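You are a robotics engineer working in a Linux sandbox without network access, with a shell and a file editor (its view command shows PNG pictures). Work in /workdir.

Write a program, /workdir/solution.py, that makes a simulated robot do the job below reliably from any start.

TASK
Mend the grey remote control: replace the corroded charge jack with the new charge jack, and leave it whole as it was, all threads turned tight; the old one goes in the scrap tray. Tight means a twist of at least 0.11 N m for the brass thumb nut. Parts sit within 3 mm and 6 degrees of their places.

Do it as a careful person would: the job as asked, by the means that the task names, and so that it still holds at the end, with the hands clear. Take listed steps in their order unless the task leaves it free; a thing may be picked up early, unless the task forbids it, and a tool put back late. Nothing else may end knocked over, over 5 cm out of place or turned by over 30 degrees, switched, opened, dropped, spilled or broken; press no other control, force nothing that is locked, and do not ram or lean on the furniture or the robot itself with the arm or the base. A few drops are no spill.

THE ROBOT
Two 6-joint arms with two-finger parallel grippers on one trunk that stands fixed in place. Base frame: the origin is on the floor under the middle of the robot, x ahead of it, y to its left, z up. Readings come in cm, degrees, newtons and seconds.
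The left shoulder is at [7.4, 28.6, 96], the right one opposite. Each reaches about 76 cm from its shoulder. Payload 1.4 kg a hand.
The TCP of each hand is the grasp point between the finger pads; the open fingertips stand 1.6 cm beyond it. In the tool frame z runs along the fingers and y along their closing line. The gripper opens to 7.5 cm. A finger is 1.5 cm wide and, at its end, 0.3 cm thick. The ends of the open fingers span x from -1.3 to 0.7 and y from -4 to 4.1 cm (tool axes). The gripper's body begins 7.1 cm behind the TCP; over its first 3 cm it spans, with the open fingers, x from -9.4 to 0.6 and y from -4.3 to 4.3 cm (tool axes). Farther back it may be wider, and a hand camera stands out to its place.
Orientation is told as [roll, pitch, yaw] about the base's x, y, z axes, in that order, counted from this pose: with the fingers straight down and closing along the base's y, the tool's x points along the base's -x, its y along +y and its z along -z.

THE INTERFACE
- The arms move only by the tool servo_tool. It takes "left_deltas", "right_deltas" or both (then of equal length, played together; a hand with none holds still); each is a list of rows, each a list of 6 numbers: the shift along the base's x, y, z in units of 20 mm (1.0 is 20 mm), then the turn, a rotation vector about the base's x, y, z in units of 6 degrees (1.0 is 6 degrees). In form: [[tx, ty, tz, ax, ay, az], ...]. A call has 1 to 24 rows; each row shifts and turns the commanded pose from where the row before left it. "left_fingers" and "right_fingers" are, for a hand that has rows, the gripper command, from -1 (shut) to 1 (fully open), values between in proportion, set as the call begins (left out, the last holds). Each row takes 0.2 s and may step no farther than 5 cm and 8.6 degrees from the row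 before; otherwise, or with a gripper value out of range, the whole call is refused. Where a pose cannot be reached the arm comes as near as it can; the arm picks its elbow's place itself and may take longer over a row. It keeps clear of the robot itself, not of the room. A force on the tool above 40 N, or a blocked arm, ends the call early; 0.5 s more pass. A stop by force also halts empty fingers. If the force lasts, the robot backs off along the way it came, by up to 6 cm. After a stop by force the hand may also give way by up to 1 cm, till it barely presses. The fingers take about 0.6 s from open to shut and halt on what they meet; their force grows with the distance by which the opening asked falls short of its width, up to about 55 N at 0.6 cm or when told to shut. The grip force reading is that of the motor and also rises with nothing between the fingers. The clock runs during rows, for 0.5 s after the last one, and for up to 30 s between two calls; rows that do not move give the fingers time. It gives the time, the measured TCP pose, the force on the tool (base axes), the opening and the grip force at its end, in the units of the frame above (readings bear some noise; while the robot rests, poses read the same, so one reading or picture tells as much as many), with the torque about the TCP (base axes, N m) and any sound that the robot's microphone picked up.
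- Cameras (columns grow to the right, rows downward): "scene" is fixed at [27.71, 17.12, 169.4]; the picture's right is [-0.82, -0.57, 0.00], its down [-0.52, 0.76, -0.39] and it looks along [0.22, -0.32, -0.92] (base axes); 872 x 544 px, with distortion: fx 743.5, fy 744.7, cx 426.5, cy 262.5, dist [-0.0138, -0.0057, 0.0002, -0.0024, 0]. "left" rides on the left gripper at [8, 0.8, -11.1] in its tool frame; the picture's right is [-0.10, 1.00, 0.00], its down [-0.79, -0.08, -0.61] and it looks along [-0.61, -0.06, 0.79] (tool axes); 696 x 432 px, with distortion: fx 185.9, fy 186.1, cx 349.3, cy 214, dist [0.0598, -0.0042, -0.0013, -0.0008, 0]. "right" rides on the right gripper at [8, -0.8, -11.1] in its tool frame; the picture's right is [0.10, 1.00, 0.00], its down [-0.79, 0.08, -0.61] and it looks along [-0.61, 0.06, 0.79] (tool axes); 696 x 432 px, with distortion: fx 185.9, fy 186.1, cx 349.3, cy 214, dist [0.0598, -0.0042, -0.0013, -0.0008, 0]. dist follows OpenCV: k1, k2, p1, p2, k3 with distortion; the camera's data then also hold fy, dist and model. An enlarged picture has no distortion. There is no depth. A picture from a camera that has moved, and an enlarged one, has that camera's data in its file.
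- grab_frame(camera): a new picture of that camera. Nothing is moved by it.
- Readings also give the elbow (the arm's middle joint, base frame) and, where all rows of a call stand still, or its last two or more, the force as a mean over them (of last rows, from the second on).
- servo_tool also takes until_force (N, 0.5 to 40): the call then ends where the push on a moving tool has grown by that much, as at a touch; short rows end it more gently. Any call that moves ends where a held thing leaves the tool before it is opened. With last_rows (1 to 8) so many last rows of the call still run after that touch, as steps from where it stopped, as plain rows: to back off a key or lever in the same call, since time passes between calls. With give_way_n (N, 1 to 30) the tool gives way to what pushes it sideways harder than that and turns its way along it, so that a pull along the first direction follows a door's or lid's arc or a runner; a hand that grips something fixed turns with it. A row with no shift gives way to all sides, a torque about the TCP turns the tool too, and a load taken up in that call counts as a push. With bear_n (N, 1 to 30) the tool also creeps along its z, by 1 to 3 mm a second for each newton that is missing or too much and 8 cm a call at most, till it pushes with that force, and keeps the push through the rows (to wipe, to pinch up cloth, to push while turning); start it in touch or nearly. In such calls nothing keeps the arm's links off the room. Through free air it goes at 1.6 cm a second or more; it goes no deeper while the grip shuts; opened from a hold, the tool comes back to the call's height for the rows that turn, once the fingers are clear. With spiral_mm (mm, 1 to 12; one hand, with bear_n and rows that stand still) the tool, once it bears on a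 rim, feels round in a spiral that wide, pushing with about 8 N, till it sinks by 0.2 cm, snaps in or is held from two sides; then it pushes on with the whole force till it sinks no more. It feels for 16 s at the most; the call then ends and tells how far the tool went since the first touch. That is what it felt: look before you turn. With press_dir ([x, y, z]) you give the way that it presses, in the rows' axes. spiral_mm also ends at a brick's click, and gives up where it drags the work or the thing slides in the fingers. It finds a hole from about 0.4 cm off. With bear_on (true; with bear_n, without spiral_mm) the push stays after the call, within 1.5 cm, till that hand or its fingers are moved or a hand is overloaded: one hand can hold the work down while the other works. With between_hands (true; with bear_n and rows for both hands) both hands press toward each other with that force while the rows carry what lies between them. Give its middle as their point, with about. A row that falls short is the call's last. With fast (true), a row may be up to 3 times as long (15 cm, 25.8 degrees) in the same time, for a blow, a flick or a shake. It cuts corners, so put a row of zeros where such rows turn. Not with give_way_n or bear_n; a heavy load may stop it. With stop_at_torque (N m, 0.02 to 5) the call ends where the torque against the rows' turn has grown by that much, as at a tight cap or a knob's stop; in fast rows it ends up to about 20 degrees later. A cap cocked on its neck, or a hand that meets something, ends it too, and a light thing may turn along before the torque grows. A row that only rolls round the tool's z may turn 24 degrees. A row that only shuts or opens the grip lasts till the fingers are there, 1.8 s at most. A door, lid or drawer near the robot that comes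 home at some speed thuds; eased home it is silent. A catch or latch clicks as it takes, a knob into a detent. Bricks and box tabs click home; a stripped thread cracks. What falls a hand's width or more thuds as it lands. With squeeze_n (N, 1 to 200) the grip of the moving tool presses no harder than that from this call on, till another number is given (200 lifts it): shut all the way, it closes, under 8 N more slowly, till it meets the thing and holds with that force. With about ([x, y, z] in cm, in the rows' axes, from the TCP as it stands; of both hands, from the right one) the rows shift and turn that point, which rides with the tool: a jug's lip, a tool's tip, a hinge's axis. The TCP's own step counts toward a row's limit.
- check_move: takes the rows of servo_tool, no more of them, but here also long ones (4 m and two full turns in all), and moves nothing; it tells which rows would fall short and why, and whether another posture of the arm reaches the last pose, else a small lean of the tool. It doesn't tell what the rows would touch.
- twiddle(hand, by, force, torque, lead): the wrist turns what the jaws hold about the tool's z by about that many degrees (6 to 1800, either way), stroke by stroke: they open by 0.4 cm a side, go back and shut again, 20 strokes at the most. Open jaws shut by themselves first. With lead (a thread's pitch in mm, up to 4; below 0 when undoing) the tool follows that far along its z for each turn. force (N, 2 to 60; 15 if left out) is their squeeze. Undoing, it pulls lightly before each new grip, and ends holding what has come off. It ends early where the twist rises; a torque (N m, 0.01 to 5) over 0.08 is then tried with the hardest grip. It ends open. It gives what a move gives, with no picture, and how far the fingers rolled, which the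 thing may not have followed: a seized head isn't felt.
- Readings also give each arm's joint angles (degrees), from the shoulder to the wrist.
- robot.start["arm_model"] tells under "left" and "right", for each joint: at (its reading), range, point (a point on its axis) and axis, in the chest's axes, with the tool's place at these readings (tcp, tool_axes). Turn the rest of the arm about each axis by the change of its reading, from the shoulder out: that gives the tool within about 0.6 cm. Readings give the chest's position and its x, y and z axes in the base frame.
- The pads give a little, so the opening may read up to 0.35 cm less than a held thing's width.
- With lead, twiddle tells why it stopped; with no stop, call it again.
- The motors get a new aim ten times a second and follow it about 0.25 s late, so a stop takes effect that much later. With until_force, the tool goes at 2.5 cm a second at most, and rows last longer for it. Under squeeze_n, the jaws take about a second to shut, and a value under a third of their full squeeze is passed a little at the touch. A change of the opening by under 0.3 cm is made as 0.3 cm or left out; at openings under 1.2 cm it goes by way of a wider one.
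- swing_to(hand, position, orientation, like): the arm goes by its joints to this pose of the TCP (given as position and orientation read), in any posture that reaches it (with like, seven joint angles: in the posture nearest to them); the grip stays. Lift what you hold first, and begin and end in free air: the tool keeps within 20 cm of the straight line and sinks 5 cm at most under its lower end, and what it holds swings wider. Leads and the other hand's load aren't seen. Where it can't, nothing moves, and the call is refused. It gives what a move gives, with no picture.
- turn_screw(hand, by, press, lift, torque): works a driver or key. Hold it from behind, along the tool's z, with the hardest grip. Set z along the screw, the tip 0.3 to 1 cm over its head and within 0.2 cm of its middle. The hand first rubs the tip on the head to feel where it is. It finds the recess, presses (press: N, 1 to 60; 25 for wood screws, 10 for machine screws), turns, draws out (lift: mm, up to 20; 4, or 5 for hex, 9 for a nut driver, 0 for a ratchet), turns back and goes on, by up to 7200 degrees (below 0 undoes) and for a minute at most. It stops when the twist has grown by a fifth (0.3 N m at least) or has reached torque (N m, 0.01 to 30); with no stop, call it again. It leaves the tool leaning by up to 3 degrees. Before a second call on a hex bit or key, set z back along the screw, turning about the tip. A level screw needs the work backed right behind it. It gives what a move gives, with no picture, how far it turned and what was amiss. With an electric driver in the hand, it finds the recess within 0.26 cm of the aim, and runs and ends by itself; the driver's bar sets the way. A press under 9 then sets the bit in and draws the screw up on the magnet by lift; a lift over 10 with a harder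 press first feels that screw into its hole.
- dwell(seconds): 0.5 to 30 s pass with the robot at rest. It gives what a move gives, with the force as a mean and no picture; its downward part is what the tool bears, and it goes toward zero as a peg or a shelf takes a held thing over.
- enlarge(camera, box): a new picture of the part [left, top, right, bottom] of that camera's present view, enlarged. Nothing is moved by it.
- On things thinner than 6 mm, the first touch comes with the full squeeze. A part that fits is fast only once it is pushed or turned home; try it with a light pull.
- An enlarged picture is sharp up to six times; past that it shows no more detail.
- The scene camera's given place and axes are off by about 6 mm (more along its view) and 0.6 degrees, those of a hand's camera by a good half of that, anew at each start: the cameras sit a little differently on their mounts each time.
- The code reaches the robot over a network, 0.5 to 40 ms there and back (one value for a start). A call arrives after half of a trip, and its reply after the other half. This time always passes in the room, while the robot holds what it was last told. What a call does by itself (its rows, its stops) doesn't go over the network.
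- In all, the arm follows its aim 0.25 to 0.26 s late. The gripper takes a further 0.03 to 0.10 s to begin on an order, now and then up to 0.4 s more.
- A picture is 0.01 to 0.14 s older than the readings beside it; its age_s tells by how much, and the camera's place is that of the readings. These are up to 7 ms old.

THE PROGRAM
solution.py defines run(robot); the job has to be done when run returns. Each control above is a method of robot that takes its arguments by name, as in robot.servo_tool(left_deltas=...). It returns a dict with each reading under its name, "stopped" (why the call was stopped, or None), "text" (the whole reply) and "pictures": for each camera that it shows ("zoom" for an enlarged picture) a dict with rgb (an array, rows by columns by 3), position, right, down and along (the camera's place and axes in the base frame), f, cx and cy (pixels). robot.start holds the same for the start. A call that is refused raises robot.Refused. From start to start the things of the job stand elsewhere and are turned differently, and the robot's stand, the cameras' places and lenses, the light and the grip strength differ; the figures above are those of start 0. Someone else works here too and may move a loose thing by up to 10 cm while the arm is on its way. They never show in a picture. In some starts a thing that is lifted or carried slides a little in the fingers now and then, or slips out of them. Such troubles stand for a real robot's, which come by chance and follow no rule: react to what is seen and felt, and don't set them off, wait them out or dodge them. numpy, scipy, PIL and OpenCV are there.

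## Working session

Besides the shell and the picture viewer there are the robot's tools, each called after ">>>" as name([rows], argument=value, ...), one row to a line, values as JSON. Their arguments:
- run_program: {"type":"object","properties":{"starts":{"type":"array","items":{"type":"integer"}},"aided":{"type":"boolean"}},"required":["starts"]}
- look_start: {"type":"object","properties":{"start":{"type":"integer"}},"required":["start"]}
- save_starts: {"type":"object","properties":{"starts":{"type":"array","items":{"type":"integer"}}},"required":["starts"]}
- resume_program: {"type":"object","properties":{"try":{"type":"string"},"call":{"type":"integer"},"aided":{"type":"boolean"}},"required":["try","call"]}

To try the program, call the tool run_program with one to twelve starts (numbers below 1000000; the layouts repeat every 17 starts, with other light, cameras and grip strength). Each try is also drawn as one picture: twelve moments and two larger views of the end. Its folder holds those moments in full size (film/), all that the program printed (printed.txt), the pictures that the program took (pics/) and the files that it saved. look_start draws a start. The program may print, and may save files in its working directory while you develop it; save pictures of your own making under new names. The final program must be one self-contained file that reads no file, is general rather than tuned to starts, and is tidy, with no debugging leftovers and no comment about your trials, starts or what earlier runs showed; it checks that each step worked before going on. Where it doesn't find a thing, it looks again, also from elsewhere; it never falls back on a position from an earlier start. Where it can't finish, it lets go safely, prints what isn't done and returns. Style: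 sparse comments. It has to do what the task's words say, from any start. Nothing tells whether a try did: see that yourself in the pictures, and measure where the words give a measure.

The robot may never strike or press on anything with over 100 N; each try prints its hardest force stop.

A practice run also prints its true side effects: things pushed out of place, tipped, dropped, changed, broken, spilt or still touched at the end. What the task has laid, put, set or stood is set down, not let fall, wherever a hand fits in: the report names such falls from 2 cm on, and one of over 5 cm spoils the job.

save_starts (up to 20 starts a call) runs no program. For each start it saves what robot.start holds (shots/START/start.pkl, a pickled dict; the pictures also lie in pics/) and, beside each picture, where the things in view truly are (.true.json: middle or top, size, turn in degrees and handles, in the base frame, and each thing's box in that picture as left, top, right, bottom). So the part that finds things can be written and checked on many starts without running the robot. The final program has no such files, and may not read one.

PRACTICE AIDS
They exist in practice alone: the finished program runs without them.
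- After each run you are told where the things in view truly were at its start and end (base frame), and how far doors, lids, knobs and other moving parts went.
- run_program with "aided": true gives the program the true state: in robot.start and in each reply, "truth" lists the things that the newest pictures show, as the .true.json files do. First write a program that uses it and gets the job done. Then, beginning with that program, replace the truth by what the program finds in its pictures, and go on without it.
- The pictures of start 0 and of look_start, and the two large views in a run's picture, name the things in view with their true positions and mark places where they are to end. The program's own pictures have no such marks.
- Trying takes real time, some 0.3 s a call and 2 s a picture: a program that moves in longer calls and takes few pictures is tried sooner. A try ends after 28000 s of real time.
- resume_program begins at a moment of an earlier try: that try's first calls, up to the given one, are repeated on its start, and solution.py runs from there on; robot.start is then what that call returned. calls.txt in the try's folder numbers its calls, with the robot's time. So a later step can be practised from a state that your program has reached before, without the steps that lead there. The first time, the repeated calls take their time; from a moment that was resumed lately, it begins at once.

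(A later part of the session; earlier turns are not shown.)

```bash
cd /workdir && cat src/f_job.py
```

```text
# ---------------------------------------------------------------- the repair

THREAD_PITCH = 0.08
THREAD_END, STUD_TIP = 7.8, 8.3
TIGHT = 0.27  # N m over the wrist's own drag: well over what is asked, as the reading is rough
PULLING_GRIP = hand_at(0, 0.6, 1.55, -90, -27)  # on the pack, leant clear of the other hand


class Repair(Bench):

    def in_remote(self, part):
        self.find(part)
        return norm((part.pose - part.seat)[:3, 3]) < 1.8

    def grip_in_seat(self, arm, part, grip, tolerance):
        goal = raised(part.pose, max(0, part.seat[2, 3] - part.pose[2, 3])) @ grip
        over = raised(goal, max(1.8, 7 - apply(goal, TIPS)[2]))
        self.use(arm).travel(raised(over, 1.5), opening=part.size[0] + 1.1)
        if not arm.fix():
            raise Trouble("the remote control is not where it was")
        arm.go(over, 0.5)
        arm.align(over, slack(0.15, 0.2, 0.3))
        arm.go(goal, 0.4)
        if not arm.align(goal, tolerance) and not arm.align(goal, 2 * tolerance, looks=2):
            arm.go(over, 0.5)
            raise Trouble(f"the fingers do not get round the {part.name}")
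        self.close_on(arm, part, goal, grip)

    def comes_free(self, arm, lift=0.7):
        """Try the held part with a light pull; it stays lifted if it comes."""
        arm.fix()
        start = arm.tool
        arm.go(raised(start, lift), 0.25)
        arm.fix()
        free = arm.tool[2, 3] - start[2, 3] > 0.45 * lift
        LOG(arm, "free", arm.tool[2, 3] - start[2, 3], lift)
        if not free:
            arm.go(start, 0.25)
        return free

    def let_go_in_seat(self, arm):
        self.release(arm)
        arm.go(raised(arm.tool, 2.5), 0.5)

    # The thumb nut.

    def nut_grip(self, yaw, height):
        return pose((0, 0, height)) @ self.nut.grip(turn=yaw - self.nut.yaw)

    def stroke_ends(self):
        yaws = [yaw for yaw in range(-85, 170, 5) if self.right.posture(self.nut_grip(yaw, 9)) is not None]
        runs = np.split(yaws, np.flatnonzero(np.diff(yaws) > 5) + 1)
        longest = max(runs, key=len)
        if len(longest) < 22:
            raise Trouble("the thumb nut is out of reach")
        return longest[0] + 10, longest[-1] - 10

    def swing(self, start, degrees, rise=0.0, hop=0.0, **options):
        """Take the tool from the pose `start` round the stud."""
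        arm, path = self.right, []
        for share in eased(int(abs(degrees) / (18 if hop else 12)) + 1):
            lift = rise * share + hop * np.sin(np.pi * share)
            path += arm.line_to(flat(0, 0, lift, degrees * share) @ start, 9, path[-1] if path else arm.q)[-1:]
        arm.follow(path, fast=True, **options)

    def grip_nut(self, yaw, squeeze):
        """Come to the nut on its stud with this yaw and take it."""
        arm, nut = self.use(self.right), self.nut
        goal = self.nut_grip(yaw, nut.pose[2, 3])
        if norm(apply(arm.tool, TIPS) - apply(goal, TIPS)) < 0.8:
            now = yaw_of(arm.tool)
            self.swing(self.nut_grip(now, nut.pose[2, 3]), yaw - now, hop=0.5, learn=True)
        else:
            arm.travel(raised(goal, 3.5), opening=3)
            arm.align(raised(goal, 1.8), slack(0.15, 0.15, 0.3))
            arm.go(goal, 0.5)
        arm.fix()
        arm.settle(goal, slack(0.1, 0.1, 0.12))
        self.close_on(arm, nut, goal, nut.grip(), squeeze)
        return goal

    def leave_nut(self, height):
        self.release(self.right).pose = pose((0, 0, height))
        self.right.anchor()

    def take_nut_off(self):
        arm, nut = self.right, self.nut
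        if not self.in_remote(nut):
            return
        low, high = self.stroke_ends()
        for _ in range(int(12 * 360 / (high - low))):
            rise = THREAD_PITCH * (high - low) / 360
            height = min(nut.pose[2, 3] + rise, THREAD_END)
            self.swing(self.grip_nut(low, 50), high - low, rise)
            LOG(arm, "undone", height, TRUTH(arm, nut))
            if height > THREAD_END - 0.1 and self.comes_free(arm):
                arm.go(raised(arm.tool, 1), 0.4)
                return self.park(arm)
            self.leave_nut(height)
        raise Trouble("the thumb nut does not come off")

    def twists(self):
        """Turn on round the stud in small steps, giving the twist read after each."""
        arm = self.right
        start, q = arm.tool, arm.q
        for degrees in range(3, 40, 3):
            ahead = arm.line_to(flat(0, 0, 0, -degrees) @ start, 9, q)[-1]
            way, q = np.clip((ahead - q) / (0.3 * DEG), -1, 1) * (0, 0, 0, 1, 1, 1), ahead
            arm.send([q + arm.lead(q, way)] * 2)
            LOG(arm, "twist", degrees, arm.torque, (q - arm.q)[5] / DEG, arm.heard[-12:])
            yield arm.torque[2]

    def resistance(self, drag):
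        """Turn on with a hard grip for as long as the nut resists; gives the most twist that it took."""
        self.right.grip(0, squeeze_n=200)
        felt = []
        for twist in self.twists():
            felt.append(twist - drag)
            if felt[-1] > TIGHT or len(felt) > 4 and max(felt[-4:]) < 0.07:
                break
        return max(felt)

    def start_nut(self, yaw, stroke):
        """Set the nut on the stud and turn it till the thread holds it."""
        arm = self.right
        self.pick(self.nut)
        arm.held = arm.held @ flat(0, 0, 0, yaw_of(inv(arm.held)) - yaw)
        for _ in range(3):
            self.lower_onto_stud(arm, THREAD_END + 0.2)
            self.swing(pose((0, 0, THREAD_END)) @ inv(arm.held), -stroke - 30, force=(0, 0, -2))
            if not self.comes_free(arm):
                return self.leave_nut(THREAD_END - 0.05)
        raise Trouble("the thumb nut does not take the thread")

    def put_nut_on(self):
        arm, nut = self.right, self.nut
        low, high = self.stroke_ends()
        stroke, drag, felt = high - low - 35, None, [0, 0]
        if not self.in_remote(nut):
            self.start_nut(high, stroke)
        for _ in range(int(12 * 360 / stroke)):
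            height = max(nut.pose[2, 3] - THREAD_PITCH * stroke / 360, nut.seat[2, 3])
            # With so light a grip the fingers slip before the thread is strained.
            self.swing(self.grip_nut(high, 12), -stroke, force=(0, 0, -1))
            if drag is not None and height < nut.seat[2, 3] + 0.07:
                felt.append(self.resistance(drag))
            LOG(arm, "done", height, TRUTH(arm, nut))
            self.leave_nut(height)
            if drag is None:
                drag = max(0, np.median([*itertools.islice(self.twists(), 5)]))
            if felt[-1] > TIGHT or min(felt[-2:]) > 0.7 * TIGHT:
                break
        else:
            raise Trouble("the thumb nut does not come tight")
        arm.go(raised(arm.tool, 2.5), 0.5)
        arm.go(self.nut_grip(high - 30, STUD_TIP + 1.5))
        if not self.seated(arm, nut):
            raise Trouble("the thumb nut is not down on the clamp")

    # Taking parts out.

    def lift_clamp(self):
        arm, clamp = self.right, self.clamp
        self.grip_in_seat(arm, clamp, clamp.grip(self.seat_pitch(clamp)), slack(0.1, 0.2, 0.1))
        if not any(self.comes_free(arm, lift) for lift in (1.0, 1.6)):
            self.let_go_in_seat(arm)
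            raise Trouble("the pack clamp does not lift")
        arm.go(raised(clamp.seat, 2.6) @ inv(arm.held), 0.4)

    @contextlib.contextmanager
    def holding_down(self):
        """The right hand presses on the clamp's post meanwhile."""
        arm, press = self.right, pose((0.4, 1.6, 6.3), (27 * DEG, 0, 0)) @ hand_at(0, 0, 0, 0, -11)
        corner = (0.55, 0, 1.55)
        self.resting.discard(arm)
        arm.travel(pose((0, -4, 5.5)) @ press, opening=0)
        arm.fix()
        arm.go(raised(press, 2.8))
        arm.align(raised(press, 2.8), slack(0.2, 0.2, 0.3, 2))
        try:
            arm.go(press, 0.4)
            arm.drive([(press, (0, 8, -22), 8)], corner)
            yield
        finally:
            if arm.aim is not None:
                arm.bears([(press, (0, 0, 0), 8)], corner)
            arm.go(raised(press, 3))
            arm.go(pose((0, -5, 5.5)) @ press)

    def pull_out(self, part):
        arm, place = self.left, part.pose
        if part is self.pack:
            self.grip_in_seat(arm, part, PULLING_GRIP, slack(0.15, 0.3, 0.25))
        else:
            self.grip_in_seat(arm, part, part.grip(self.seat_pitch(part)), slack(0.12, 0.12, 0.15))
        start, upward = arm.tool, arm.straight_pull()
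        rise = lambda: arm.tool[2, 3] - start[2, 3]
        with self.holding_down():
            arm.heard = ""
            arm.grip(0, squeeze_n=200)
            for pull in range(4, 37, 2):
                jolted = not arm.bears([(start, pull * upward, 3)])
                # The arm bends under the pull, so the readings rise before the part does.
                if jolted or "pop" in arm.heard or rise() > 1.1 + 0.03 * pull:
                    if rise() < 1.6:
                        arm.go(pose((0, -0.2, 2)) @ start, 0.5)
                    break
            else:
                arm.drive([(start, (0, 0, 0), 5)])
        arm.fix()
        if rise() < 0.7:
            arm.go(start, 0.25)
            self.let_go_in_seat(arm)
            part.pose = place
            raise Trouble(f"the {part.name} does not come out")

    def take(self, part):
        """Get the part into the hand that fits it, from the mat or out of the remote."""
        if not self.in_remote(part):
            self.pick(part)
        elif part is self.clamp:
            self.lift_clamp()
        else:
            self.pull_out(part)

    def set_aside(self, part):
        if self.in_remote(part):
            self.take(part)
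            self.park(self.fitter(part))

    def scrap_old_jack(self):
        arm, old, tray = self.left, self.old, self.tray
        in_tray = lambda: (abs(apply(inv(tray.pose), old.pose[:3, 3])) < tray.box[1] - (0.5, 0.5, 0)).all()
        self.find(tray)
        self.find(old)
        if in_tray():
            return
        self.take(old)
        for _ in range(4):
            self.find(tray)
            options = []
            for yaw, lean in itertools.product(range(-180, 180, 20), (0, 8, 16, 24)):
                goal = arm.leant(flat(*tray.pose[:2, 3], 0.4 + lean / 50, yaw) @ inv(arm.held), lean)
                options.append((abs(yaw) / 200 + lean / 10, 2.6, arm, goal))
            goal, before = self.choose(options, tray)[1], tray.pose
            self.use(arm).travel(raised(goal, 3))
            if self.still_there(arm, tray):
                break
        else:
            raise Trouble("the scrap tray keeps moving")
        self.set_down(arm, pose((*(tray.pose - before)[:2, 3], 0)) @ goal)
        if not in_tray():
            raise Trouble("the corroded jack does not lie in the tray")

    # Putting parts in.

    def lower_onto_stud(self, arm, height):
        """Set the held part's bore over the stud and work it down past the tip to this height."""
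        at = lambda z, x=0, y=0: pose((x, y, z)) @ inv(arm.held)
        self.use(arm).travel(at(STUD_TIP + 1.5))
        for _ in range(4):
            arm.fix()
            self.check_load(arm)
            bore = arm.held[:3, 3]
            arm.go(at(STUD_TIP + 0.3), 0.4)
            arm.align(at(STUD_TIP + 0.2), slack(0.08, 0.08, 0.15, 1.2), bore)
            arm.go(at(STUD_TIP - 0.7), 0.2)
            for _ in range(5):
                arm.fix()
                LOG(arm, "onstud", arm.tool @ arm.held, TRUTH(arm, arm.load))
                x, y, z = apply(arm.tool, bore)
                if z < height and np.hypot(x, y) < (0.11 if z > THREAD_END else 0.25):
                    return
                arm.go(at(z - 0.3, -0.4 * x, -0.4 * y), 0.2, force=(0, 0, -1))
            arm.go(at(STUD_TIP + 0.8), 0.4)
        raise Trouble(f"the {arm.load.name} does not go onto the stud")

    def put_clamp_on(self):
        arm, clamp = self.right, self.clamp
        self.take(clamp)
        self.lower_onto_stud(arm, STUD_TIP - 0.6)
        at = lambda z, yaw=0: clamp.seat @ flat(0, 0, z, yaw) @ inv(arm.held)
        for yaw in (0, 3, -3, 6, -6):
            arm.drive([(at(0.7, yaw), (0, 0, -1), 5)])
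            arm.fix()
            LOG(arm, "onpin", arm.tool @ arm.held, TRUTH(arm, clamp))
            if (arm.tool @ arm.held)[2, 3] < clamp.seat[2, 3] + 0.9:
                break
        else:
            raise Trouble("the pack clamp does not go onto its pin")
        arm.drive([(at(-0.3), (0, 0, -2), 6)])
        self.let_go_in_seat(arm)
        for _ in range(3):
            seated = self.seated(arm, clamp)
            if clamp.pose is None or abs(yaw_of(clamp.pose)) < 3:
                break
            arm.go(at(0), 0.4)  # a light pinch sets it straight
            arm.align(at(0), slack(0.06, 0.2, 0.15), looks=3)
            arm.grip(0, squeeze_n=5)
            arm.grip(arm.width + 1.1)
            arm.go(raised(arm.tool, 2.5), 0.5)
        if not seated:
            raise Trouble("the pack clamp is not seated")

    def put_pack_in(self):
        """One end goes in first and is pushed to the wall; then the pack is levelled and pressed down."""
        arm, pack = self.left, self.pack
        self.take(pack)
        at = lambda x, y, z, dip=0: pack.seat @ pose((x, y, z), (-dip * DEG, 0, 0)) @ inv(arm.held)
        off = lambda: (arm.tool @ arm.held - pack.seat)[:3, 3]
        self.use(arm).travel(at(0, 0, 3.5))
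        for attempt in range(4):
            arm.fix()
            self.check_load(arm)
            for height, tolerance in ((1.8, slack(0.1, 0.15, 0.25, 1)), (1.1, slack(0.15, 0.25, 0.15, 1))):
                arm.go(at(0, -0.3, height, 4), 0.4)
                arm.align(at(0, -0.3, height, 4), tolerance, looks=3)
            arm.drive([(at(0, 0.15, 1, 4), (0, 1.5, 0), 4)])
            arm.fix()  # LOG
            LOG(arm, "wall", arm.tool @ arm.held, TRUTH(arm, pack))
            for strength in (0, 1, 1.5, 1.5):
                side = -strength * np.sign(off()[0])
                arm.drive([(at(0.15 * side, 0.1, 0.2), (1.2 * side, 0.7, -3), 8)])
                arm.fix()
                LOG(arm, "bay", arm.tool @ arm.held, TRUTH(arm, pack))
                if off()[2] < 0.6 or abs(off()[1]) > 0.4:
                    break
            for push in range(8, 33, 4) if (abs(off()) < (0.18, 0.4, 0.9)).all() else ():
                arm.bears([(at(0, 0, -0.3), (0, 0, -push), 4)])
                arm.fix()
                LOG(arm, "press", arm.tool @ arm.held, TRUTH(arm, pack))
                if off()[2] < 0.12:
                    break
                arm.grip(0, squeeze_n=200)
            if off()[2] < 0.4:
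                break
            arm.go(at(0, -0.3, 2.2), 0.4)
        else:
            raise Trouble("the battery pack does not go into its bay")
        arm.drive([(at(0, 0, -0.3), (0, 0, 0), 4)])
        self.let_go_in_seat(arm)
        if not self.seated(arm, pack):
            raise Trouble("the battery pack is not seated")

    def slide_into_seat(self, arm, jack):
        """The jack is leant and slid along the wall, till its low edge meets the side of its seat."""
        at = lambda x, y, z, roll=0: jack.seat @ pose((x, y, z), (0, -roll * DEG, 0)) @ inv(arm.held)
        arm.go(at(0.3, -0.25, 1, 7), 0.4)
        arm.align(at(0.3, -0.25, 1, 7), slack(0.15, 0.15, 0.25, 2), arm.held[:3, 3], looks=3)
        LOG(arm, "hover", arm.tool @ arm.held, TRUTH(arm, jack))
        arm.go(at(0.3, 0.1, 0.9, 7), force=(0, 1, 0))
        arm.go(at(0.3, 0.05, 0.15, 7), 0.3, force=(0, 1, -1))
        side, level = 1, False
        for step in range(9):
            arm.fix()
            x, y, z = (arm.tool @ arm.held - jack.seat)[:3, 3]
            LOG(arm, "in", arm.tool @ arm.held, TRUTH(arm, jack))
            if level and z < 0.28 + 0.02 * step and abs(x) < 0.15:
                return True
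            side = np.sign(x) if abs(x) > 0.1 else side
            level = step > 0 and not level and abs(x) < 0.1
            if level:
                arm.go(at(x, y + 0.05, z - 0.45), 0.2, force=(-0.5 * side, 1, -1))
            else:
                arm.go(at(-(0.05 + 0.03 * step) * side, max(y, 0) + 0.05, z - 0.1, 7 * side), 0.2, force=(0, 1, -2.5))
        arm.go(raised(arm.tool, 0.7), 0.4)
        return False

    def put_new_jack_in(self):
        arm, jack, point = self.left, self.new, (0, 0, 2)
        self.take(jack)
        over = lambda z: jack.seat @ pose((0.2, -0.4, z)) @ inv(arm.held)
        self.use(arm).travel(over(3.8))
        arm.fix()
        self.check_load(arm)
        arm.go(over(3.1), 0.4)
        arm.align(over(3.1), slack(0.25, 0.2, 0.35, 3), arm.held[:3, 3], looks=3)
        arm.heard = ""
        if not any(self.slide_into_seat(arm, jack) for _ in range(3)):
            raise Trouble("the new jack does not go into its seat")
        start = arm.tool
        arm.grip(0, squeeze_n=200)
        arm.relax()
        for push in range(6, 36, 3):
            arm.bears([(start, (0, 0, -push), 2)], point)
            if "snap" in arm.heard:
                break
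        else:
            raise Trouble("the new jack does not snap home")
        arm.drive([(start, (0, 0, 0), 5)], point)
        self.let_go_in_seat(arm)

    # Running the steps.

    def recover(self):
        """Leave both hands empty."""
        for arm in self.arms:
            arm.relax()
            if arm.load and arm.empty:
                arm.load.lose(arm.tool @ arm.held)
                arm.load = None
        for arm in self.arms:
            if arm.load:
                self.use(arm)
                if norm((arm.tool @ arm.held - arm.load.seat)[:3, 3]) < 1.5 and not self.comes_free(arm, 1.2):
                    self.let_go_in_seat(arm)
                else:
                    self.park(arm)

    def withdraw(self):
        for arm in self.arms:
            self.rest(arm)

    def steps(self):
        return [("find the remote control", self.get_bearings),
                ("take the thumb nut off", self.take_nut_off),
                ("lift the pack clamp off", lambda: self.set_aside(self.clamp)),
                ("lift the battery pack out", lambda: self.set_aside(self.pack)),
                ("put the corroded jack in the scrap tray", self.scrap_old_jack),
                ("fit the new jack", self.put_new_jack_in),
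                ("put the battery pack back", self.put_pack_in),
                ("put the pack clamp back", self.put_clamp_on),
                ("screw the thumb nut tight", self.put_nut_on),
                ("take the hands away", self.withdraw)]

    def attempt(self, title, step, tries=8):
        for again in range(tries):
            try:
                if again:
                    self.recover()
                step()
                return True
            except (Trouble, self.robot.Refused) as trouble:
                print(f"While trying to {title}: {trouble}")
        return False


def run(robot):
    job = Repair(robot)
    steps = job.steps()
    for index, step in enumerate(steps):
        if not job.attempt(*step):
            job.attempt("let go", job.recover, 2)
            job.attempt(*steps[-1], 2)
            print("Not done: " + "; ".join(title for title, _ in steps[index:]))
            return
    print("The new jack is in, the remote control is whole again, and the old jack is in the scrap tray.")
```

```bash
cd /workdir && cat src/a_geometry.py src/b_models.py src/c_vision.py
```

```text
"""Replace the charge jack of the grey remote control.

Lengths are in cm. The work frame has its origin on the mat under the clamp's stud, with y
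along the battery pack and z up. The arms' readings are too coarse for the fits, so each hand
camera finds its own pose from the remote's edges and the hands are steered by that.
"""
import contextlib
import itertools

import cv2
import numpy as np
from scipy.ndimage import gaussian_filter1d, median_filter
from scipy.spatial.transform import Rotation
from scipy.special import log_ndtr

DEG = np.pi / 180
FINGERS_DOWN = np.diag([-1.0, 1.0, -1.0, 1.0])
TIPS = np.array([0, 0, 1.6])
inv = np.linalg.inv
norm = np.linalg.norm


class Trouble(Exception):
    pass


class Jolt(Trouble):
    """A move was stopped by force."""


class NoRoom(Trouble):
    pass


# ---------------------------------------------------------------- poses

def pose(shift=(0, 0, 0), turn=(0, 0, 0)):
    T = np.eye(4)
    T[:3, :3] = cv2.Rodrigues(np.array(turn, float))[0]
    T[:3, 3] = shift
    return T


def frame(place, axes):
    return pose(place, Rotation.from_matrix(np.transpose(axes)).as_rotvec())


def turn_of(T):
    return Rotation.from_matrix(T[:3, :3]).as_rotvec()


def flat(x, y, z=0.0, yaw=0.0):
    return pose((x, y, z), (0, 0, yaw * DEG))


def yaw_of(T):
    return np.arctan2(-T[0, 1], T[1, 1]) / DEG


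def levelled(T):
    return flat(*T[:3, 3], yaw_of(T))


def hand_at(x, y, z, yaw, pitch=0.0):
    """Tool pose with the fingertips at x, y, z; pitch below 0 leans the wrist toward the camera."""
    return flat(x, y, z, yaw) @ pose(turn=(0, pitch * DEG, 0)) @ FINGERS_DOWN @ pose(-TIPS)


def raised(T, height):
    return pose((0, 0, height)) @ T


def turned(T, turn, about):
    return pose(about, turn) @ pose(-np.asarray(about)) @ T


def apply(T, points):
    return np.asarray(points, float) @ T[:3, :3].T + T[:3, 3]


def gap(T, goal):
    """Shift and turn that take T to goal, in the outer frame's axes."""
    return np.r_[goal[:3, 3] - T[:3, 3], turn_of(goal @ inv(T))]


def advanced(T, step):
    moved = pose(turn=step[3:]) @ T
    moved[:3, 3] = T[:3, 3] + step[:3]
    return moved


def spread(shift, degrees):
    return np.r_[np.ones(3) * shift, np.ones(3) * degrees * DEG]


def corners(low, high):
    return np.array(list(itertools.product(*zip(low, high))), float)


# ---------------------------------------------------------------- shapes
# An edge sample holds: point, tangent, normal of the face it bounds, normal of a neighbouring
# face that must be turned away for it to show, and the colour mix that rises into the face.

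LIGHT, DARK, BLACK, GREEN = (0.33, 0.34, 0.33), (-0.33, -0.34, -0.33), (0.3, -0.15, -0.9), (-1, 2.2, -1.5)
WARM, RED, YELLOW, GOLD, WHITE = (1, 0, -0.5), (1, -1, 0), (0.5, 0.5, -1), (1, 0.3, -0.5), (0, 0, 1)
UP, DOWN, ANY = (0, 0, 1), (0, 0, -1), (0, 0, 0)


def line(a, b, colour, face=UP, away=ANY, step=0.15, margin=0.1):
    a, b = np.array(a, float), np.array(b, float)
    length = norm(b - a)
    along = (b - a) / length
    places = np.linspace(margin, length - margin, max(2, int((length - 2 * margin) / step)))
    return np.array([[a + s * along, along, face, away, colour] for s in places])


def patch(x0, x1, y0, y1, z, colour, **spacing):
    ring = [(x0, y0, z), (x1, y0, z), (x1, y1, z), (x0, y1, z)]
    return np.concatenate([line(ring[i - 1], ring[i], colour, **spacing) for i in range(4)])


def prism(ring, z0, z1, colour, **spacing):
    """The outline of an upright convex body."""
    low, high = (np.c_[ring, np.full(len(ring), z)] for z in (z0, z1))
    sides = np.cross(np.roll(low, -1, 0) - low, UP)
    sides /= norm(sides, axis=1, keepdims=True)
    runs = []
    for i in range(len(ring)):
        for a, b, left, right in ((high[i - 1], high[i], UP, sides[i - 1]),
                                  (low[i - 1], low[i], sides[i - 1], DOWN),
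                                  (low[i], high[i], sides[i - 1], sides[i])):
            runs += [line(a, b, colour, left, right, **spacing), line(b, a, colour, right, left, **spacing)]
    return np.concatenate(runs)


def block(low, high, colour, **spacing):
    (x0, y0, z0), (x1, y1, z1) = low, high
    return prism([(x0, y0), (x1, y0), (x1, y1), (x0, y1)], z0, z1, colour, **spacing)


def circle(radius, count):
    angles = np.arange(count) * 2 * np.pi / count
    return radius * np.c_[np.cos(angles), np.sin(angles)]


def disc(x, y, z, radius, colour, count=12):
    return np.array([[(x + radius * c, y + radius * s, z), (-s, c, 0), UP, ANY, colour]
                     for c, s in circle(1, count)])


def carried(T, edges):
    out = edges.copy()
    out[:, :4] = edges[:, :4] @ T[:3, :3].T
    out[:, 0] += T[:3, 3]
    return out


REMOTE_EDGES = np.concatenate([
    patch(-2.37, 12.53, -5.018, 13.369, 6.057, DARK, step=0.3, margin=1.0),
    block((2.31, 1.095, 6.73), (11.65, 7.165, 6.87), WARM, step=0.3, margin=0.05),
    patch(4.082, 6.483, 5.858, 6.765, 6.9, LIGHT),
    patch(4.065, 6.292, 5.262, 5.698, 6.9, LIGHT),
    patch(7.92, 8.477, 8.432, 10.886, 5.47, LIGHT, step=0.2),
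    patch(5.139, 5.671, 8.39, 10.743, 5.47, LIGHT, step=0.2),
    patch(7.922, 8.472, -2.639, -0.165, 5.47, LIGHT, step=0.2),
    patch(5.127, 5.671, -2.691, -0.308, 5.47, LIGHT, step=0.2)])

# One finger's outline as its camera sees it; y is counted from the pad.
FINGER = np.array([(-2.305, 0.025, -0.53), (-0.535, 0, 1.487), (0.503, 0.021, 1.578),
                   (0.6, 0.267, 1.6), (0.608, 0.763, -1.214), (0.65, 1.888, -3.966),
                   (0.7, 3.4, -7.3), (-9.4, 0.1, -7.3)])


def finger_outlines(width):
    return [(FINGER + (0, width / 2, 0)) * (1, side, 1) for side in (1, -1)]


def finger_edges(width):
    plus, minus = finger_outlines(width)
    runs = [*zip(plus[1:6], plus[:5]), *zip(minus[:5], minus[1:6])]
    return np.concatenate([line(a, b, DARK, (0.6, 0, -0.8), step=min(0.12, norm(b - a) / 15),
                                margin=max(0.08, 0.15 * norm(b - a))) for a, b in runs])


def hand_points(width):
    """Points on the outside of the hand, its camera and its wrist."""
    runs = [(outline[i - 1], outline[i], 0.6) for outline in finger_outlines(width) for i in range(len(FINGER))]
    for box in (((-9.4, -4.8, -12), (0.7, 4.8, -7.1)), ((0, -2.5, -14), (10, 2.5, -9.3)),
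                ((-8, -3.5, -25), (-0.8, 3.5, -12))):
        runs += [(a, b, 0.9) for a, b in itertools.combinations(corners(*box), 2) if (a != b).sum() == 1]
    return np.concatenate([np.linspace(a, b, int(norm(b - a) / step) + 2) for a, b, step in runs])


def clearance(points, boxes):
    least = np.inf
    for place, low, high in boxes:
        local = apply(inv(place), points)
        outside = np.maximum(np.subtract(low, local), local - high)
        least = min(least, (norm(np.maximum(outside, 0), axis=1) + np.minimum(outside.max(1), 0)).min())
    return least


BENCH_HEIGHT = 75.2
MAT, MAT_THICKNESS = np.array([(-9.4, -26.6), (20.6, 30.9)]), 1.2
REMOTE_BOXES = [(np.eye(4), *box) for box in (
    ((-2.65, -5.3, 0), (12.8, 13.65, 6.1)), ((1.9, -4, 6), (12, 12.3, 7.2)), ((2.3, 1, 7), (11.7, 7.2, 8.2)),
    ((12.8, -4, 1), (14.7, 12.5, 6)), ((-0.3, -0.3, 6), (0.3, 0.3, 8.3)),
    *(((x, y, 0), (x + 3, y + 3, 3.3)) for x in (-3.6, 10.75) for y in (-6.25, 11.6)))]
RAISED_CASE = np.eye(4), (-2.65, -5.3, 2.75), (12.8, 13.65, 6.1)  # it stands on four blocks
OPEN_SIDES = [(flat(-2.65, 4.2), 7), (flat(5.1, 13.65, 0, -90), 5.3), (flat(5.1, -5.3, 0, 90), 5.3)]
KEEP_OUT = [(np.eye(4), *box) for box in (
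    ((23, -60, 0), (60, 60, 35)), ((6, 37.5, 0), (60, 60, 5)), ((8, -60, 0), (60, -30, 7)))]
TRUNK = (-30, -22, 0), (14.8, 22, 130)  # in the base frame


def over_mat(place):
    """How far inside the mat's edge each of these places is."""
    place = np.asarray(place)[..., :2]
    return np.minimum(place - MAT[0], MAT[1] - place).min(-1)


UPRIGHT, SIDES, ENDS = (0, 0), [(0, 90), (0, -90)], [(90, 0), (-90, 0)]


class Part:
    """A loose thing. Its frame lies on its underside, turned like the work frame when it is seated.

    It is made of blocks, the first of which is gripped. A lie tells by how many degrees it
    is tipped about x and y.
    """

    def __init__(self, name, blocks, edges, falls=(), seat=None, hold=(0, 0.35), yaw=90, weight=0.0):
        self.name, self.hold, self.yaw, self.weight = name, hold, yaw, weight
        self.solid, self.drawing = np.concatenate([corners(*block) for block in blocks]), edges
        self.core = np.subtract(blocks[0][1], blocks[0][0])
        self.long = self.core[1] > 5
        self.lies = [UPRIGHT, *falls]
        self.seat = None if seat is None else pose(seat)
        self.pose = self.lost_at = None
        self.rolling = np.zeros(3)  # the axis about which it was last tipped
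        self.lay(UPRIGHT)

    def lay(self, lie):
        about_x, about_y = np.radians(lie)
        tipped = pose(turn=(about_x, 0, 0)) @ pose(turn=(0, about_y, 0)) @ pose((0, 0, -self.core[2] / 2))
        self.tipped = raised(tipped, -apply(tipped, self.solid)[:, 2].min())
        self.points, self.marked = apply(self.tipped, self.solid), carried(self.tipped, self.drawing)
        self.box = np.array([self.points.min(0), self.points.max(0)])
        self.size = self.box[1] - self.box[0]
        self.lie, self.tumbled = lie, lie != UPRIGHT
        self.righting = -np.sign((0, about_y, 0) if about_y else (about_x, 0, 0))
        self.round = "nut" in self.name and not self.tumbled
        # Marks that were out of sight may be on any face, so a tumbled part is followed by its outline.
        self.edges = self.marked[self.marked[:, 3].any(1)] if self.tumbled else self.marked

    def lose(self, place):
        self.pose, self.lost_at = None, place[:3, 3]

    def corners(self, margin=0.0):
        return corners(self.box[0] - margin, self.box[1] + margin)

    def across(self, grip):
        return self.core[0] if self.round else round(abs(grip[:3, 1] @ self.tipped[:3, :3]) @ self.core, 2)

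    def grip(self, pitch=-11, turn=0):
        """The tool's pose in the part's frame."""
        y, z = self.hold
        if self.tumbled:
            centre = apply(self.tipped, (0, y, self.core[2] / 2))
            depth = 0.8 - abs(self.tipped[2, [0, 2]]) @ self.core[[0, 2]] / 2 if self.long else 0.2
            return hand_at(*centre, self.yaw + turn, pitch) @ pose((0, 0, depth))
        if "jack" in self.name:  # the leaning fingers must pass the case's end wall
            y = min(0, 0.27 + 2.2 * np.tan(pitch * DEG)) * (turn == 0)
        return hand_at(0, y, z + 0.6 * abs(np.sin(pitch * DEG)), self.yaw + turn, pitch)

    def tipping(self, grip):
        """How to hold the tumbled part on the mat so that it settles on its next face, or None."""
        hand = hand_points(self.across(grip) + 0.6)
        for degrees in (90, 80, 70, 60) if self.long else (90, 80, 70):
            T = pose(turn=self.righting * degrees * DEG)
            T = raised(T, -apply(T, self.points)[:, 2].min())
            if (apply(T @ grip, hand)[:, 2] > np.where(hand[:, 2] > -7, -0.2, 0.3 if self.long else 1.2)).all():
                return T
        return None


def make_parts():
    nut = [prism(circle(0.88, 20), 0.03, 1.37, YELLOW, margin=0.07),
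           disc(0, 0, 1.4, 0.86, ANY, 20), disc(0, 0, 1.4, 0.31, DARK)]
    nut += [carried(pose((0, 0, 1.4), (np.pi, 0, 0)), edges) for edges in nut[1:]]
    base = block((-0.9, -2.8, 0), (0.9, 2.75, 1), RED, margin=0.3)
    tongue = block((-0.9, 2.35, 1.4), (0.9, 7, 1.75), RED, margin=0.2)
    clamp = [base[base[:, 0, 1] < 1.8], tongue[tongue[:, 0, 1] > 3],
             disc(0, -2, 1, 0.25, (-1, 0, 0)), disc(0, 0, 1, 0.3, (-1, 0, 0))]
    pack = [block((-1.38, -4.95, 0.05), (1.38, 4.95, 2.71), YELLOW, step=0.3, margin=0.5),
            patch(-0.807, 0.807, 0.52, 4.54, 2.81, WHITE, step=0.2)]
    jack_body, jack_fit = [((-0.75, -1.1, 0), (0.75, 1.1, 1.4))], ((0, 12.25, 3.3), (0, 0.6), -90)
    jack = lambda colour, step: block((-0.72, -1.075, 0), (0.72, 1.075, 1.33), colour, step=step, margin=0.2)
    marks = [patch(-0.645, 0.645, 0.63, 0.972, 1.4, LIGHT),
             *(patch(x - 0.1, x + 0.1, -0.975, -0.315, 1.4, GOLD, margin=0.06) for x in (-0.45, 0, 0.45))]
    tray = block((-3.45, -4.45, 0.1), (3.45, 4.45, 1.8), WARM, step=0.3, margin=0.9)
    return (Part("thumb nut", [((-0.9, -0.9, 0), (0.9, 0.9, 1.4))], np.concatenate(nut), SIDES[:1], (0, 0, 7.3)),
            Part("pack clamp", [((-0.9, -2.8, 0), (0.9, 2.75, 1)), ((-0.9, 2.35, 1.4), (0.9, 7, 1.75))],
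                 np.concatenate(clamp), [*SIDES, (8, 180)], (0, 0, 6.3), (0.8, 0.35)),
            Part("battery pack", [((-1.4, -5, 0), (1.4, 5, 2.8))], np.concatenate(pack), SIDES,
                 (0, 8.3, 4.9), (0, 1.3), -90, weight=2.0),
            Part("corroded jack", jack_body, jack(GREEN, 0.1), ENDS[:1], *jack_fit),
            Part("new jack", jack_body, np.concatenate([jack(BLACK, 0.25), *marks]), SIDES + ENDS, *jack_fit),
            Part("scrap tray", [((-3.5, -4.5, 0), (3.5, 4.5, 1.8))], tray))
# ---------------------------------------------------------------- vision

class Shot:
    """A picture; points are given to it in the camera's frame."""

    def __init__(self, picture):
        self.rgb = np.asarray(picture["rgb"], np.float32)
        self.f = picture["f"]
        self.centre = np.array([picture["cx"], picture["cy"]])
        self.k1, self.k2 = picture.get("dist", (0, 0))[:2]
        self.given = frame(picture["position"], [picture[k] for k in ("right", "down", "along")])
        self.size = np.array(self.rgb.shape[1::-1])
        self.clear = np.ones(self.rgb.shape[:2], np.uint8)

    def pixels(self, points):
        ray = points[..., :2] / np.maximum(points[..., 2:], 0.05)
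        r2 = np.minimum((ray ** 2).sum(-1, keepdims=True), 6)
        return self.f * ray * (1 + self.k1 * r2 + self.k2 * r2 ** 2) + self.centre

    def hide(self, points, hull=True, border=2):
        outline = np.clip(self.pixels(points), -9000, 9000).round().astype(np.int32)
        outline = cv2.convexHull(outline) if hull else outline
        cv2.fillPoly(self.clear, [outline], 0)
        cv2.polylines(self.clear, [outline], True, 0, 2 * border)

    def shows(self, uv):
        inside = ((uv > 3) & (uv < self.size - 4)).all(-1)
        at = np.where(inside[..., None], uv, 0).round().astype(int)
        return inside & (self.clear[at[..., 1], at[..., 0]] > 0)

    @staticmethod
    def facing(edges):
        return ((edges[:, 2] * edges[:, 0]).sum(1) < 0) & ((edges[:, 3] * edges[:, 0]).sum(1) >= 0)

    def share_shown(self, edges):
        return self.visible(edges)[0].sum() / self.facing(edges).sum()

    def visible(self, edges):
        """The samples that should show, with their pixels and inward normals."""
        uv = self.pixels(edges[:, 0])
        keep = self.facing(edges) & self.shows(uv) & (edges[:, 0, 2] > 1)
        along = self.pixels(edges[keep, 0] + 0.01 * edges[keep, 1]) - uv[keep]
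        along /= norm(along, axis=1, keepdims=True) + 1e-12
        return keep, uv[keep], along[:, ::-1] * (1, -1)

    def offsets(self, uv, normals, colours, reach):
        """Distance along each normal to the nearest strong edge of the right colour."""
        s = np.arange(-reach - 2, reach + 2.01, 0.5)
        profile = 0
        for aside in (-1, 0, 1):
            start = uv + aside * normals[:, ::-1] * (1, -1)
            at = (start[:, None] + normals[:, None] * s[:, None]).astype(np.float32)
            profile = profile + cv2.remap(self.rgb, at[..., 0], at[..., 1], cv2.INTER_LINEAR,
                                          borderMode=cv2.BORDER_REPLICATE) / 3
        change = 2 * gaussian_filter1d(profile, 1.6, axis=1, order=1, mode="nearest")
        slope = np.where(colours.any(1)[:, None], np.einsum("nsc,nc->ns", change, colours), norm(change, axis=2) / 2)
        middle = slope[:, 1:-1]
        peak = (middle >= slope[:, :-2]) & (middle > slope[:, 2:]) & (abs(s[1:-1]) <= reach)
        score = np.where(peak, middle, 0) * np.exp(-0.5 * (s[1:-1] / reach) ** 2)
        rows, k = np.arange(len(uv)), score.argmax(1) + 1
        a, b, c = slope[rows, k - 1], slope[rows, k], slope[rows, k + 1]
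        found = score.max(1) > 2.5
        return np.where(found, s[k] + 0.25 * (a - c) / np.minimum(a - 2 * b + c, -1e-6), 0), found

    def best_shifts(self, guesses, radius, coarse):
        """For each set of edge samples: how well it matches at best, and that shift in pixels."""
        small = cv2.GaussianBlur(np.sqrt(self.rgb + 10), (0, 0), 0.9 * coarse)[::coarse, ::coarse]
        r = int(np.ceil(radius / coarse))
        slopes = np.pad(np.array(np.gradient(small, axis=(1, 0))), ((0, 0), (r, r + 1), (r, r + 1), (0, 0)))
        fields = {}
        for edges in guesses:
            keep, uv, normals = self.visible(edges)
            total = np.zeros((2 * r + 1, 2 * r + 1), np.float32)
            for (u, v), n, colour in zip((uv / coarse).round().astype(int), normals.astype(np.float32),
                                         map(tuple, edges[keep, 4])):
                if colour not in fields:
                    field = slopes @ np.float32(colour if any(colour) else LIGHT)
                    fields[colour] = field / (norm(field, axis=0) + 0.25)
                window = fields[colour][:, v:v + 2 * r + 1, u:u + 2 * r + 1]
                total += np.maximum(n[0] * window[0] + n[1] * window[1], 0 if any(colour) else -0.8) ** 2
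            place = np.unravel_index(total.argmax(), total.shape)
            yield total.max() / (len(uv) + 10), (np.array(place[::-1]) - r) * float(coarse)

    def fit(self, view, edges, doubt, shift, coarse):
        """Pull an edge model with the pose `view` onto the picture, starting `shift` pixels aside."""
        D, matched = np.eye(4), None
        for reach in [0, *(coarse * np.array([4, 3, 3, 2.5, 2, 1.5, 1, 1, 0.75]))]:
            T = view @ D
            seen = carried(T, edges)
            keep, uv, normals = self.visible(seen)
            if keep.sum() < 8:
                return D, 0.0, 0
            if reach:
                offset, found = self.offsets(uv, normals, seen[keep, 4], reach)
                weight = found / (1 + (offset / max(0.3 * coarse, reach / 3)) ** 2) ** 2
                matched = found & (abs(offset) < coarse / 2)
            else:
                offset, weight = normals @ shift, np.ones(len(uv))
            points = seen[keep, 0]
            pull = np.c_[normals, -(normals * points[:, :2]).sum(1) / points[:, 2]]
            pull = (pull * self.f / points[:, 2:]) @ T[:3, :3]
            J = np.c_[pull, np.cross(edges[keep, 0], pull)]
            weight = weight * (2 / coarse) ** 2
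            step = np.linalg.solve(J.T @ (J * weight[:, None]) + np.diag(doubt ** -2.0),
                                   J.T @ (weight * offset) - gap(np.eye(4), D) / doubt ** 2)
            D = D @ pose(step[:3], step[3:])
        return D, matched.mean(), matched.sum()

    def match(self, view, edges, doubt, radius, guesses=(np.eye(4),), coarse=2):
        """Correct the pose `view` of an edge model; doubt is its uncertainty in its own axes.

        Gives the correction, the share of the visible samples that match, and their number.
        """
        thinned = edges[::1 + self.visible(carried(view, edges))[0].sum() // 200]
        starts = zip(self.best_shifts([carried(view @ g, thinned) for g in guesses], radius, coarse), guesses)
        fits = []
        for (_, shift), guess in sorted(starts, key=lambda start: -start[0][0])[:4]:
            D, share, count = self.fit(view @ guess, edges, doubt, shift, coarse)
            fits.append((guess @ D, share, count))
        return max(fits, key=lambda found: found[1] * found[2] / (found[2] + 10))

    def colours(self, points):
        """The colours at these points, and whether each of them shows."""
        uv = self.pixels(points).astype(np.float32)
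        smooth = cv2.GaussianBlur(self.rgb, (0, 0), 0.8)
        return cv2.remap(smooth, uv[..., 0], uv[..., 1], cv2.INTER_LINEAR), self.shows(uv) & (points[..., 2] > 1)


def grid(low, high, z, step):
    x, y = np.meshgrid(*(np.arange(a, b, step) for a, b in zip(low, high)))
    return np.dstack([x, y, np.full(x.shape, z)])


def blobs(mask, places, thin=3):
    """The places of each connected patch of a mask."""
    mask = cv2.morphologyEx(mask.astype(np.uint8), cv2.MORPH_OPEN, np.ones((thin, thin), np.uint8))
    count, labels = cv2.connectedComponents(mask)
    return [places[labels == label] for label in range(1, count)]


def tints(rgb):
    """How much redder than green, and how much greener than blue, whatever the brightness."""
    logs = np.log(rgb + 8)
    return logs[..., 0] - logs[..., 1], logs[..., 1] - logs[..., 2]


def spot_remote(shot, height):
    """The work frame that best explains a red clamp, a yellow pack and a dark case on the blue mat."""
    step, half = 0.35, 17.5
    places = grid((5, -55), (85, 55), height + 7, step)
    rgb, shown = shot.colours(apply(inv(shot.given), places))
    (redder, greener), light = tints(rgb), rgb.max(-1) / np.percentile(shot.rgb.max(-1), 80)
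    signs = [(redder > 0.3) & (greener < 0.45 * redder) & (light > 0.3),
             (greener > 0.5) & (redder < 0.45 * greener) & (light > 0.3),
             (redder + greener < -0.15) & (light > 0.25), light < 0.5]
    middle, best = pose((5.1, 4.2, 0)), (-np.inf, None)
    for yaw in range(-180, 180, 4):
        local = apply(middle @ flat(0, 0, 0, -yaw), grid((-half, -half), (half, half), 0, step))
        within = lambda x, y, dx, dy: (abs(local[..., :2] - (x, y)) < (dx, dy)).all(-1) * np.float32(1)
        areas = (within(0, 2.1, 0.9, 4.9), within(0, 8.3, 1.4, 5),
                 within(5.1, 4.2, 12, 14) - within(5.1, 4.2, 8.5, 10.5), within(7.2, 4.2, 5.2, 9))
        score = np.prod([cv2.matchTemplate(np.float32(np.where(shown, sign, 0.1)), area / area.sum(), cv2.TM_CCORR)
                         + 0.02 for sign, area in zip(signs, areas)], axis=0)
        v, u = np.unravel_index(score.argmax(), score.shape)
        if score.max() ** 0.25 > best[0]:
            best = (score.max() ** 0.25, flat(*(places[v, u, :2] + half), height, yaw) @ inv(middle))
    return best
```

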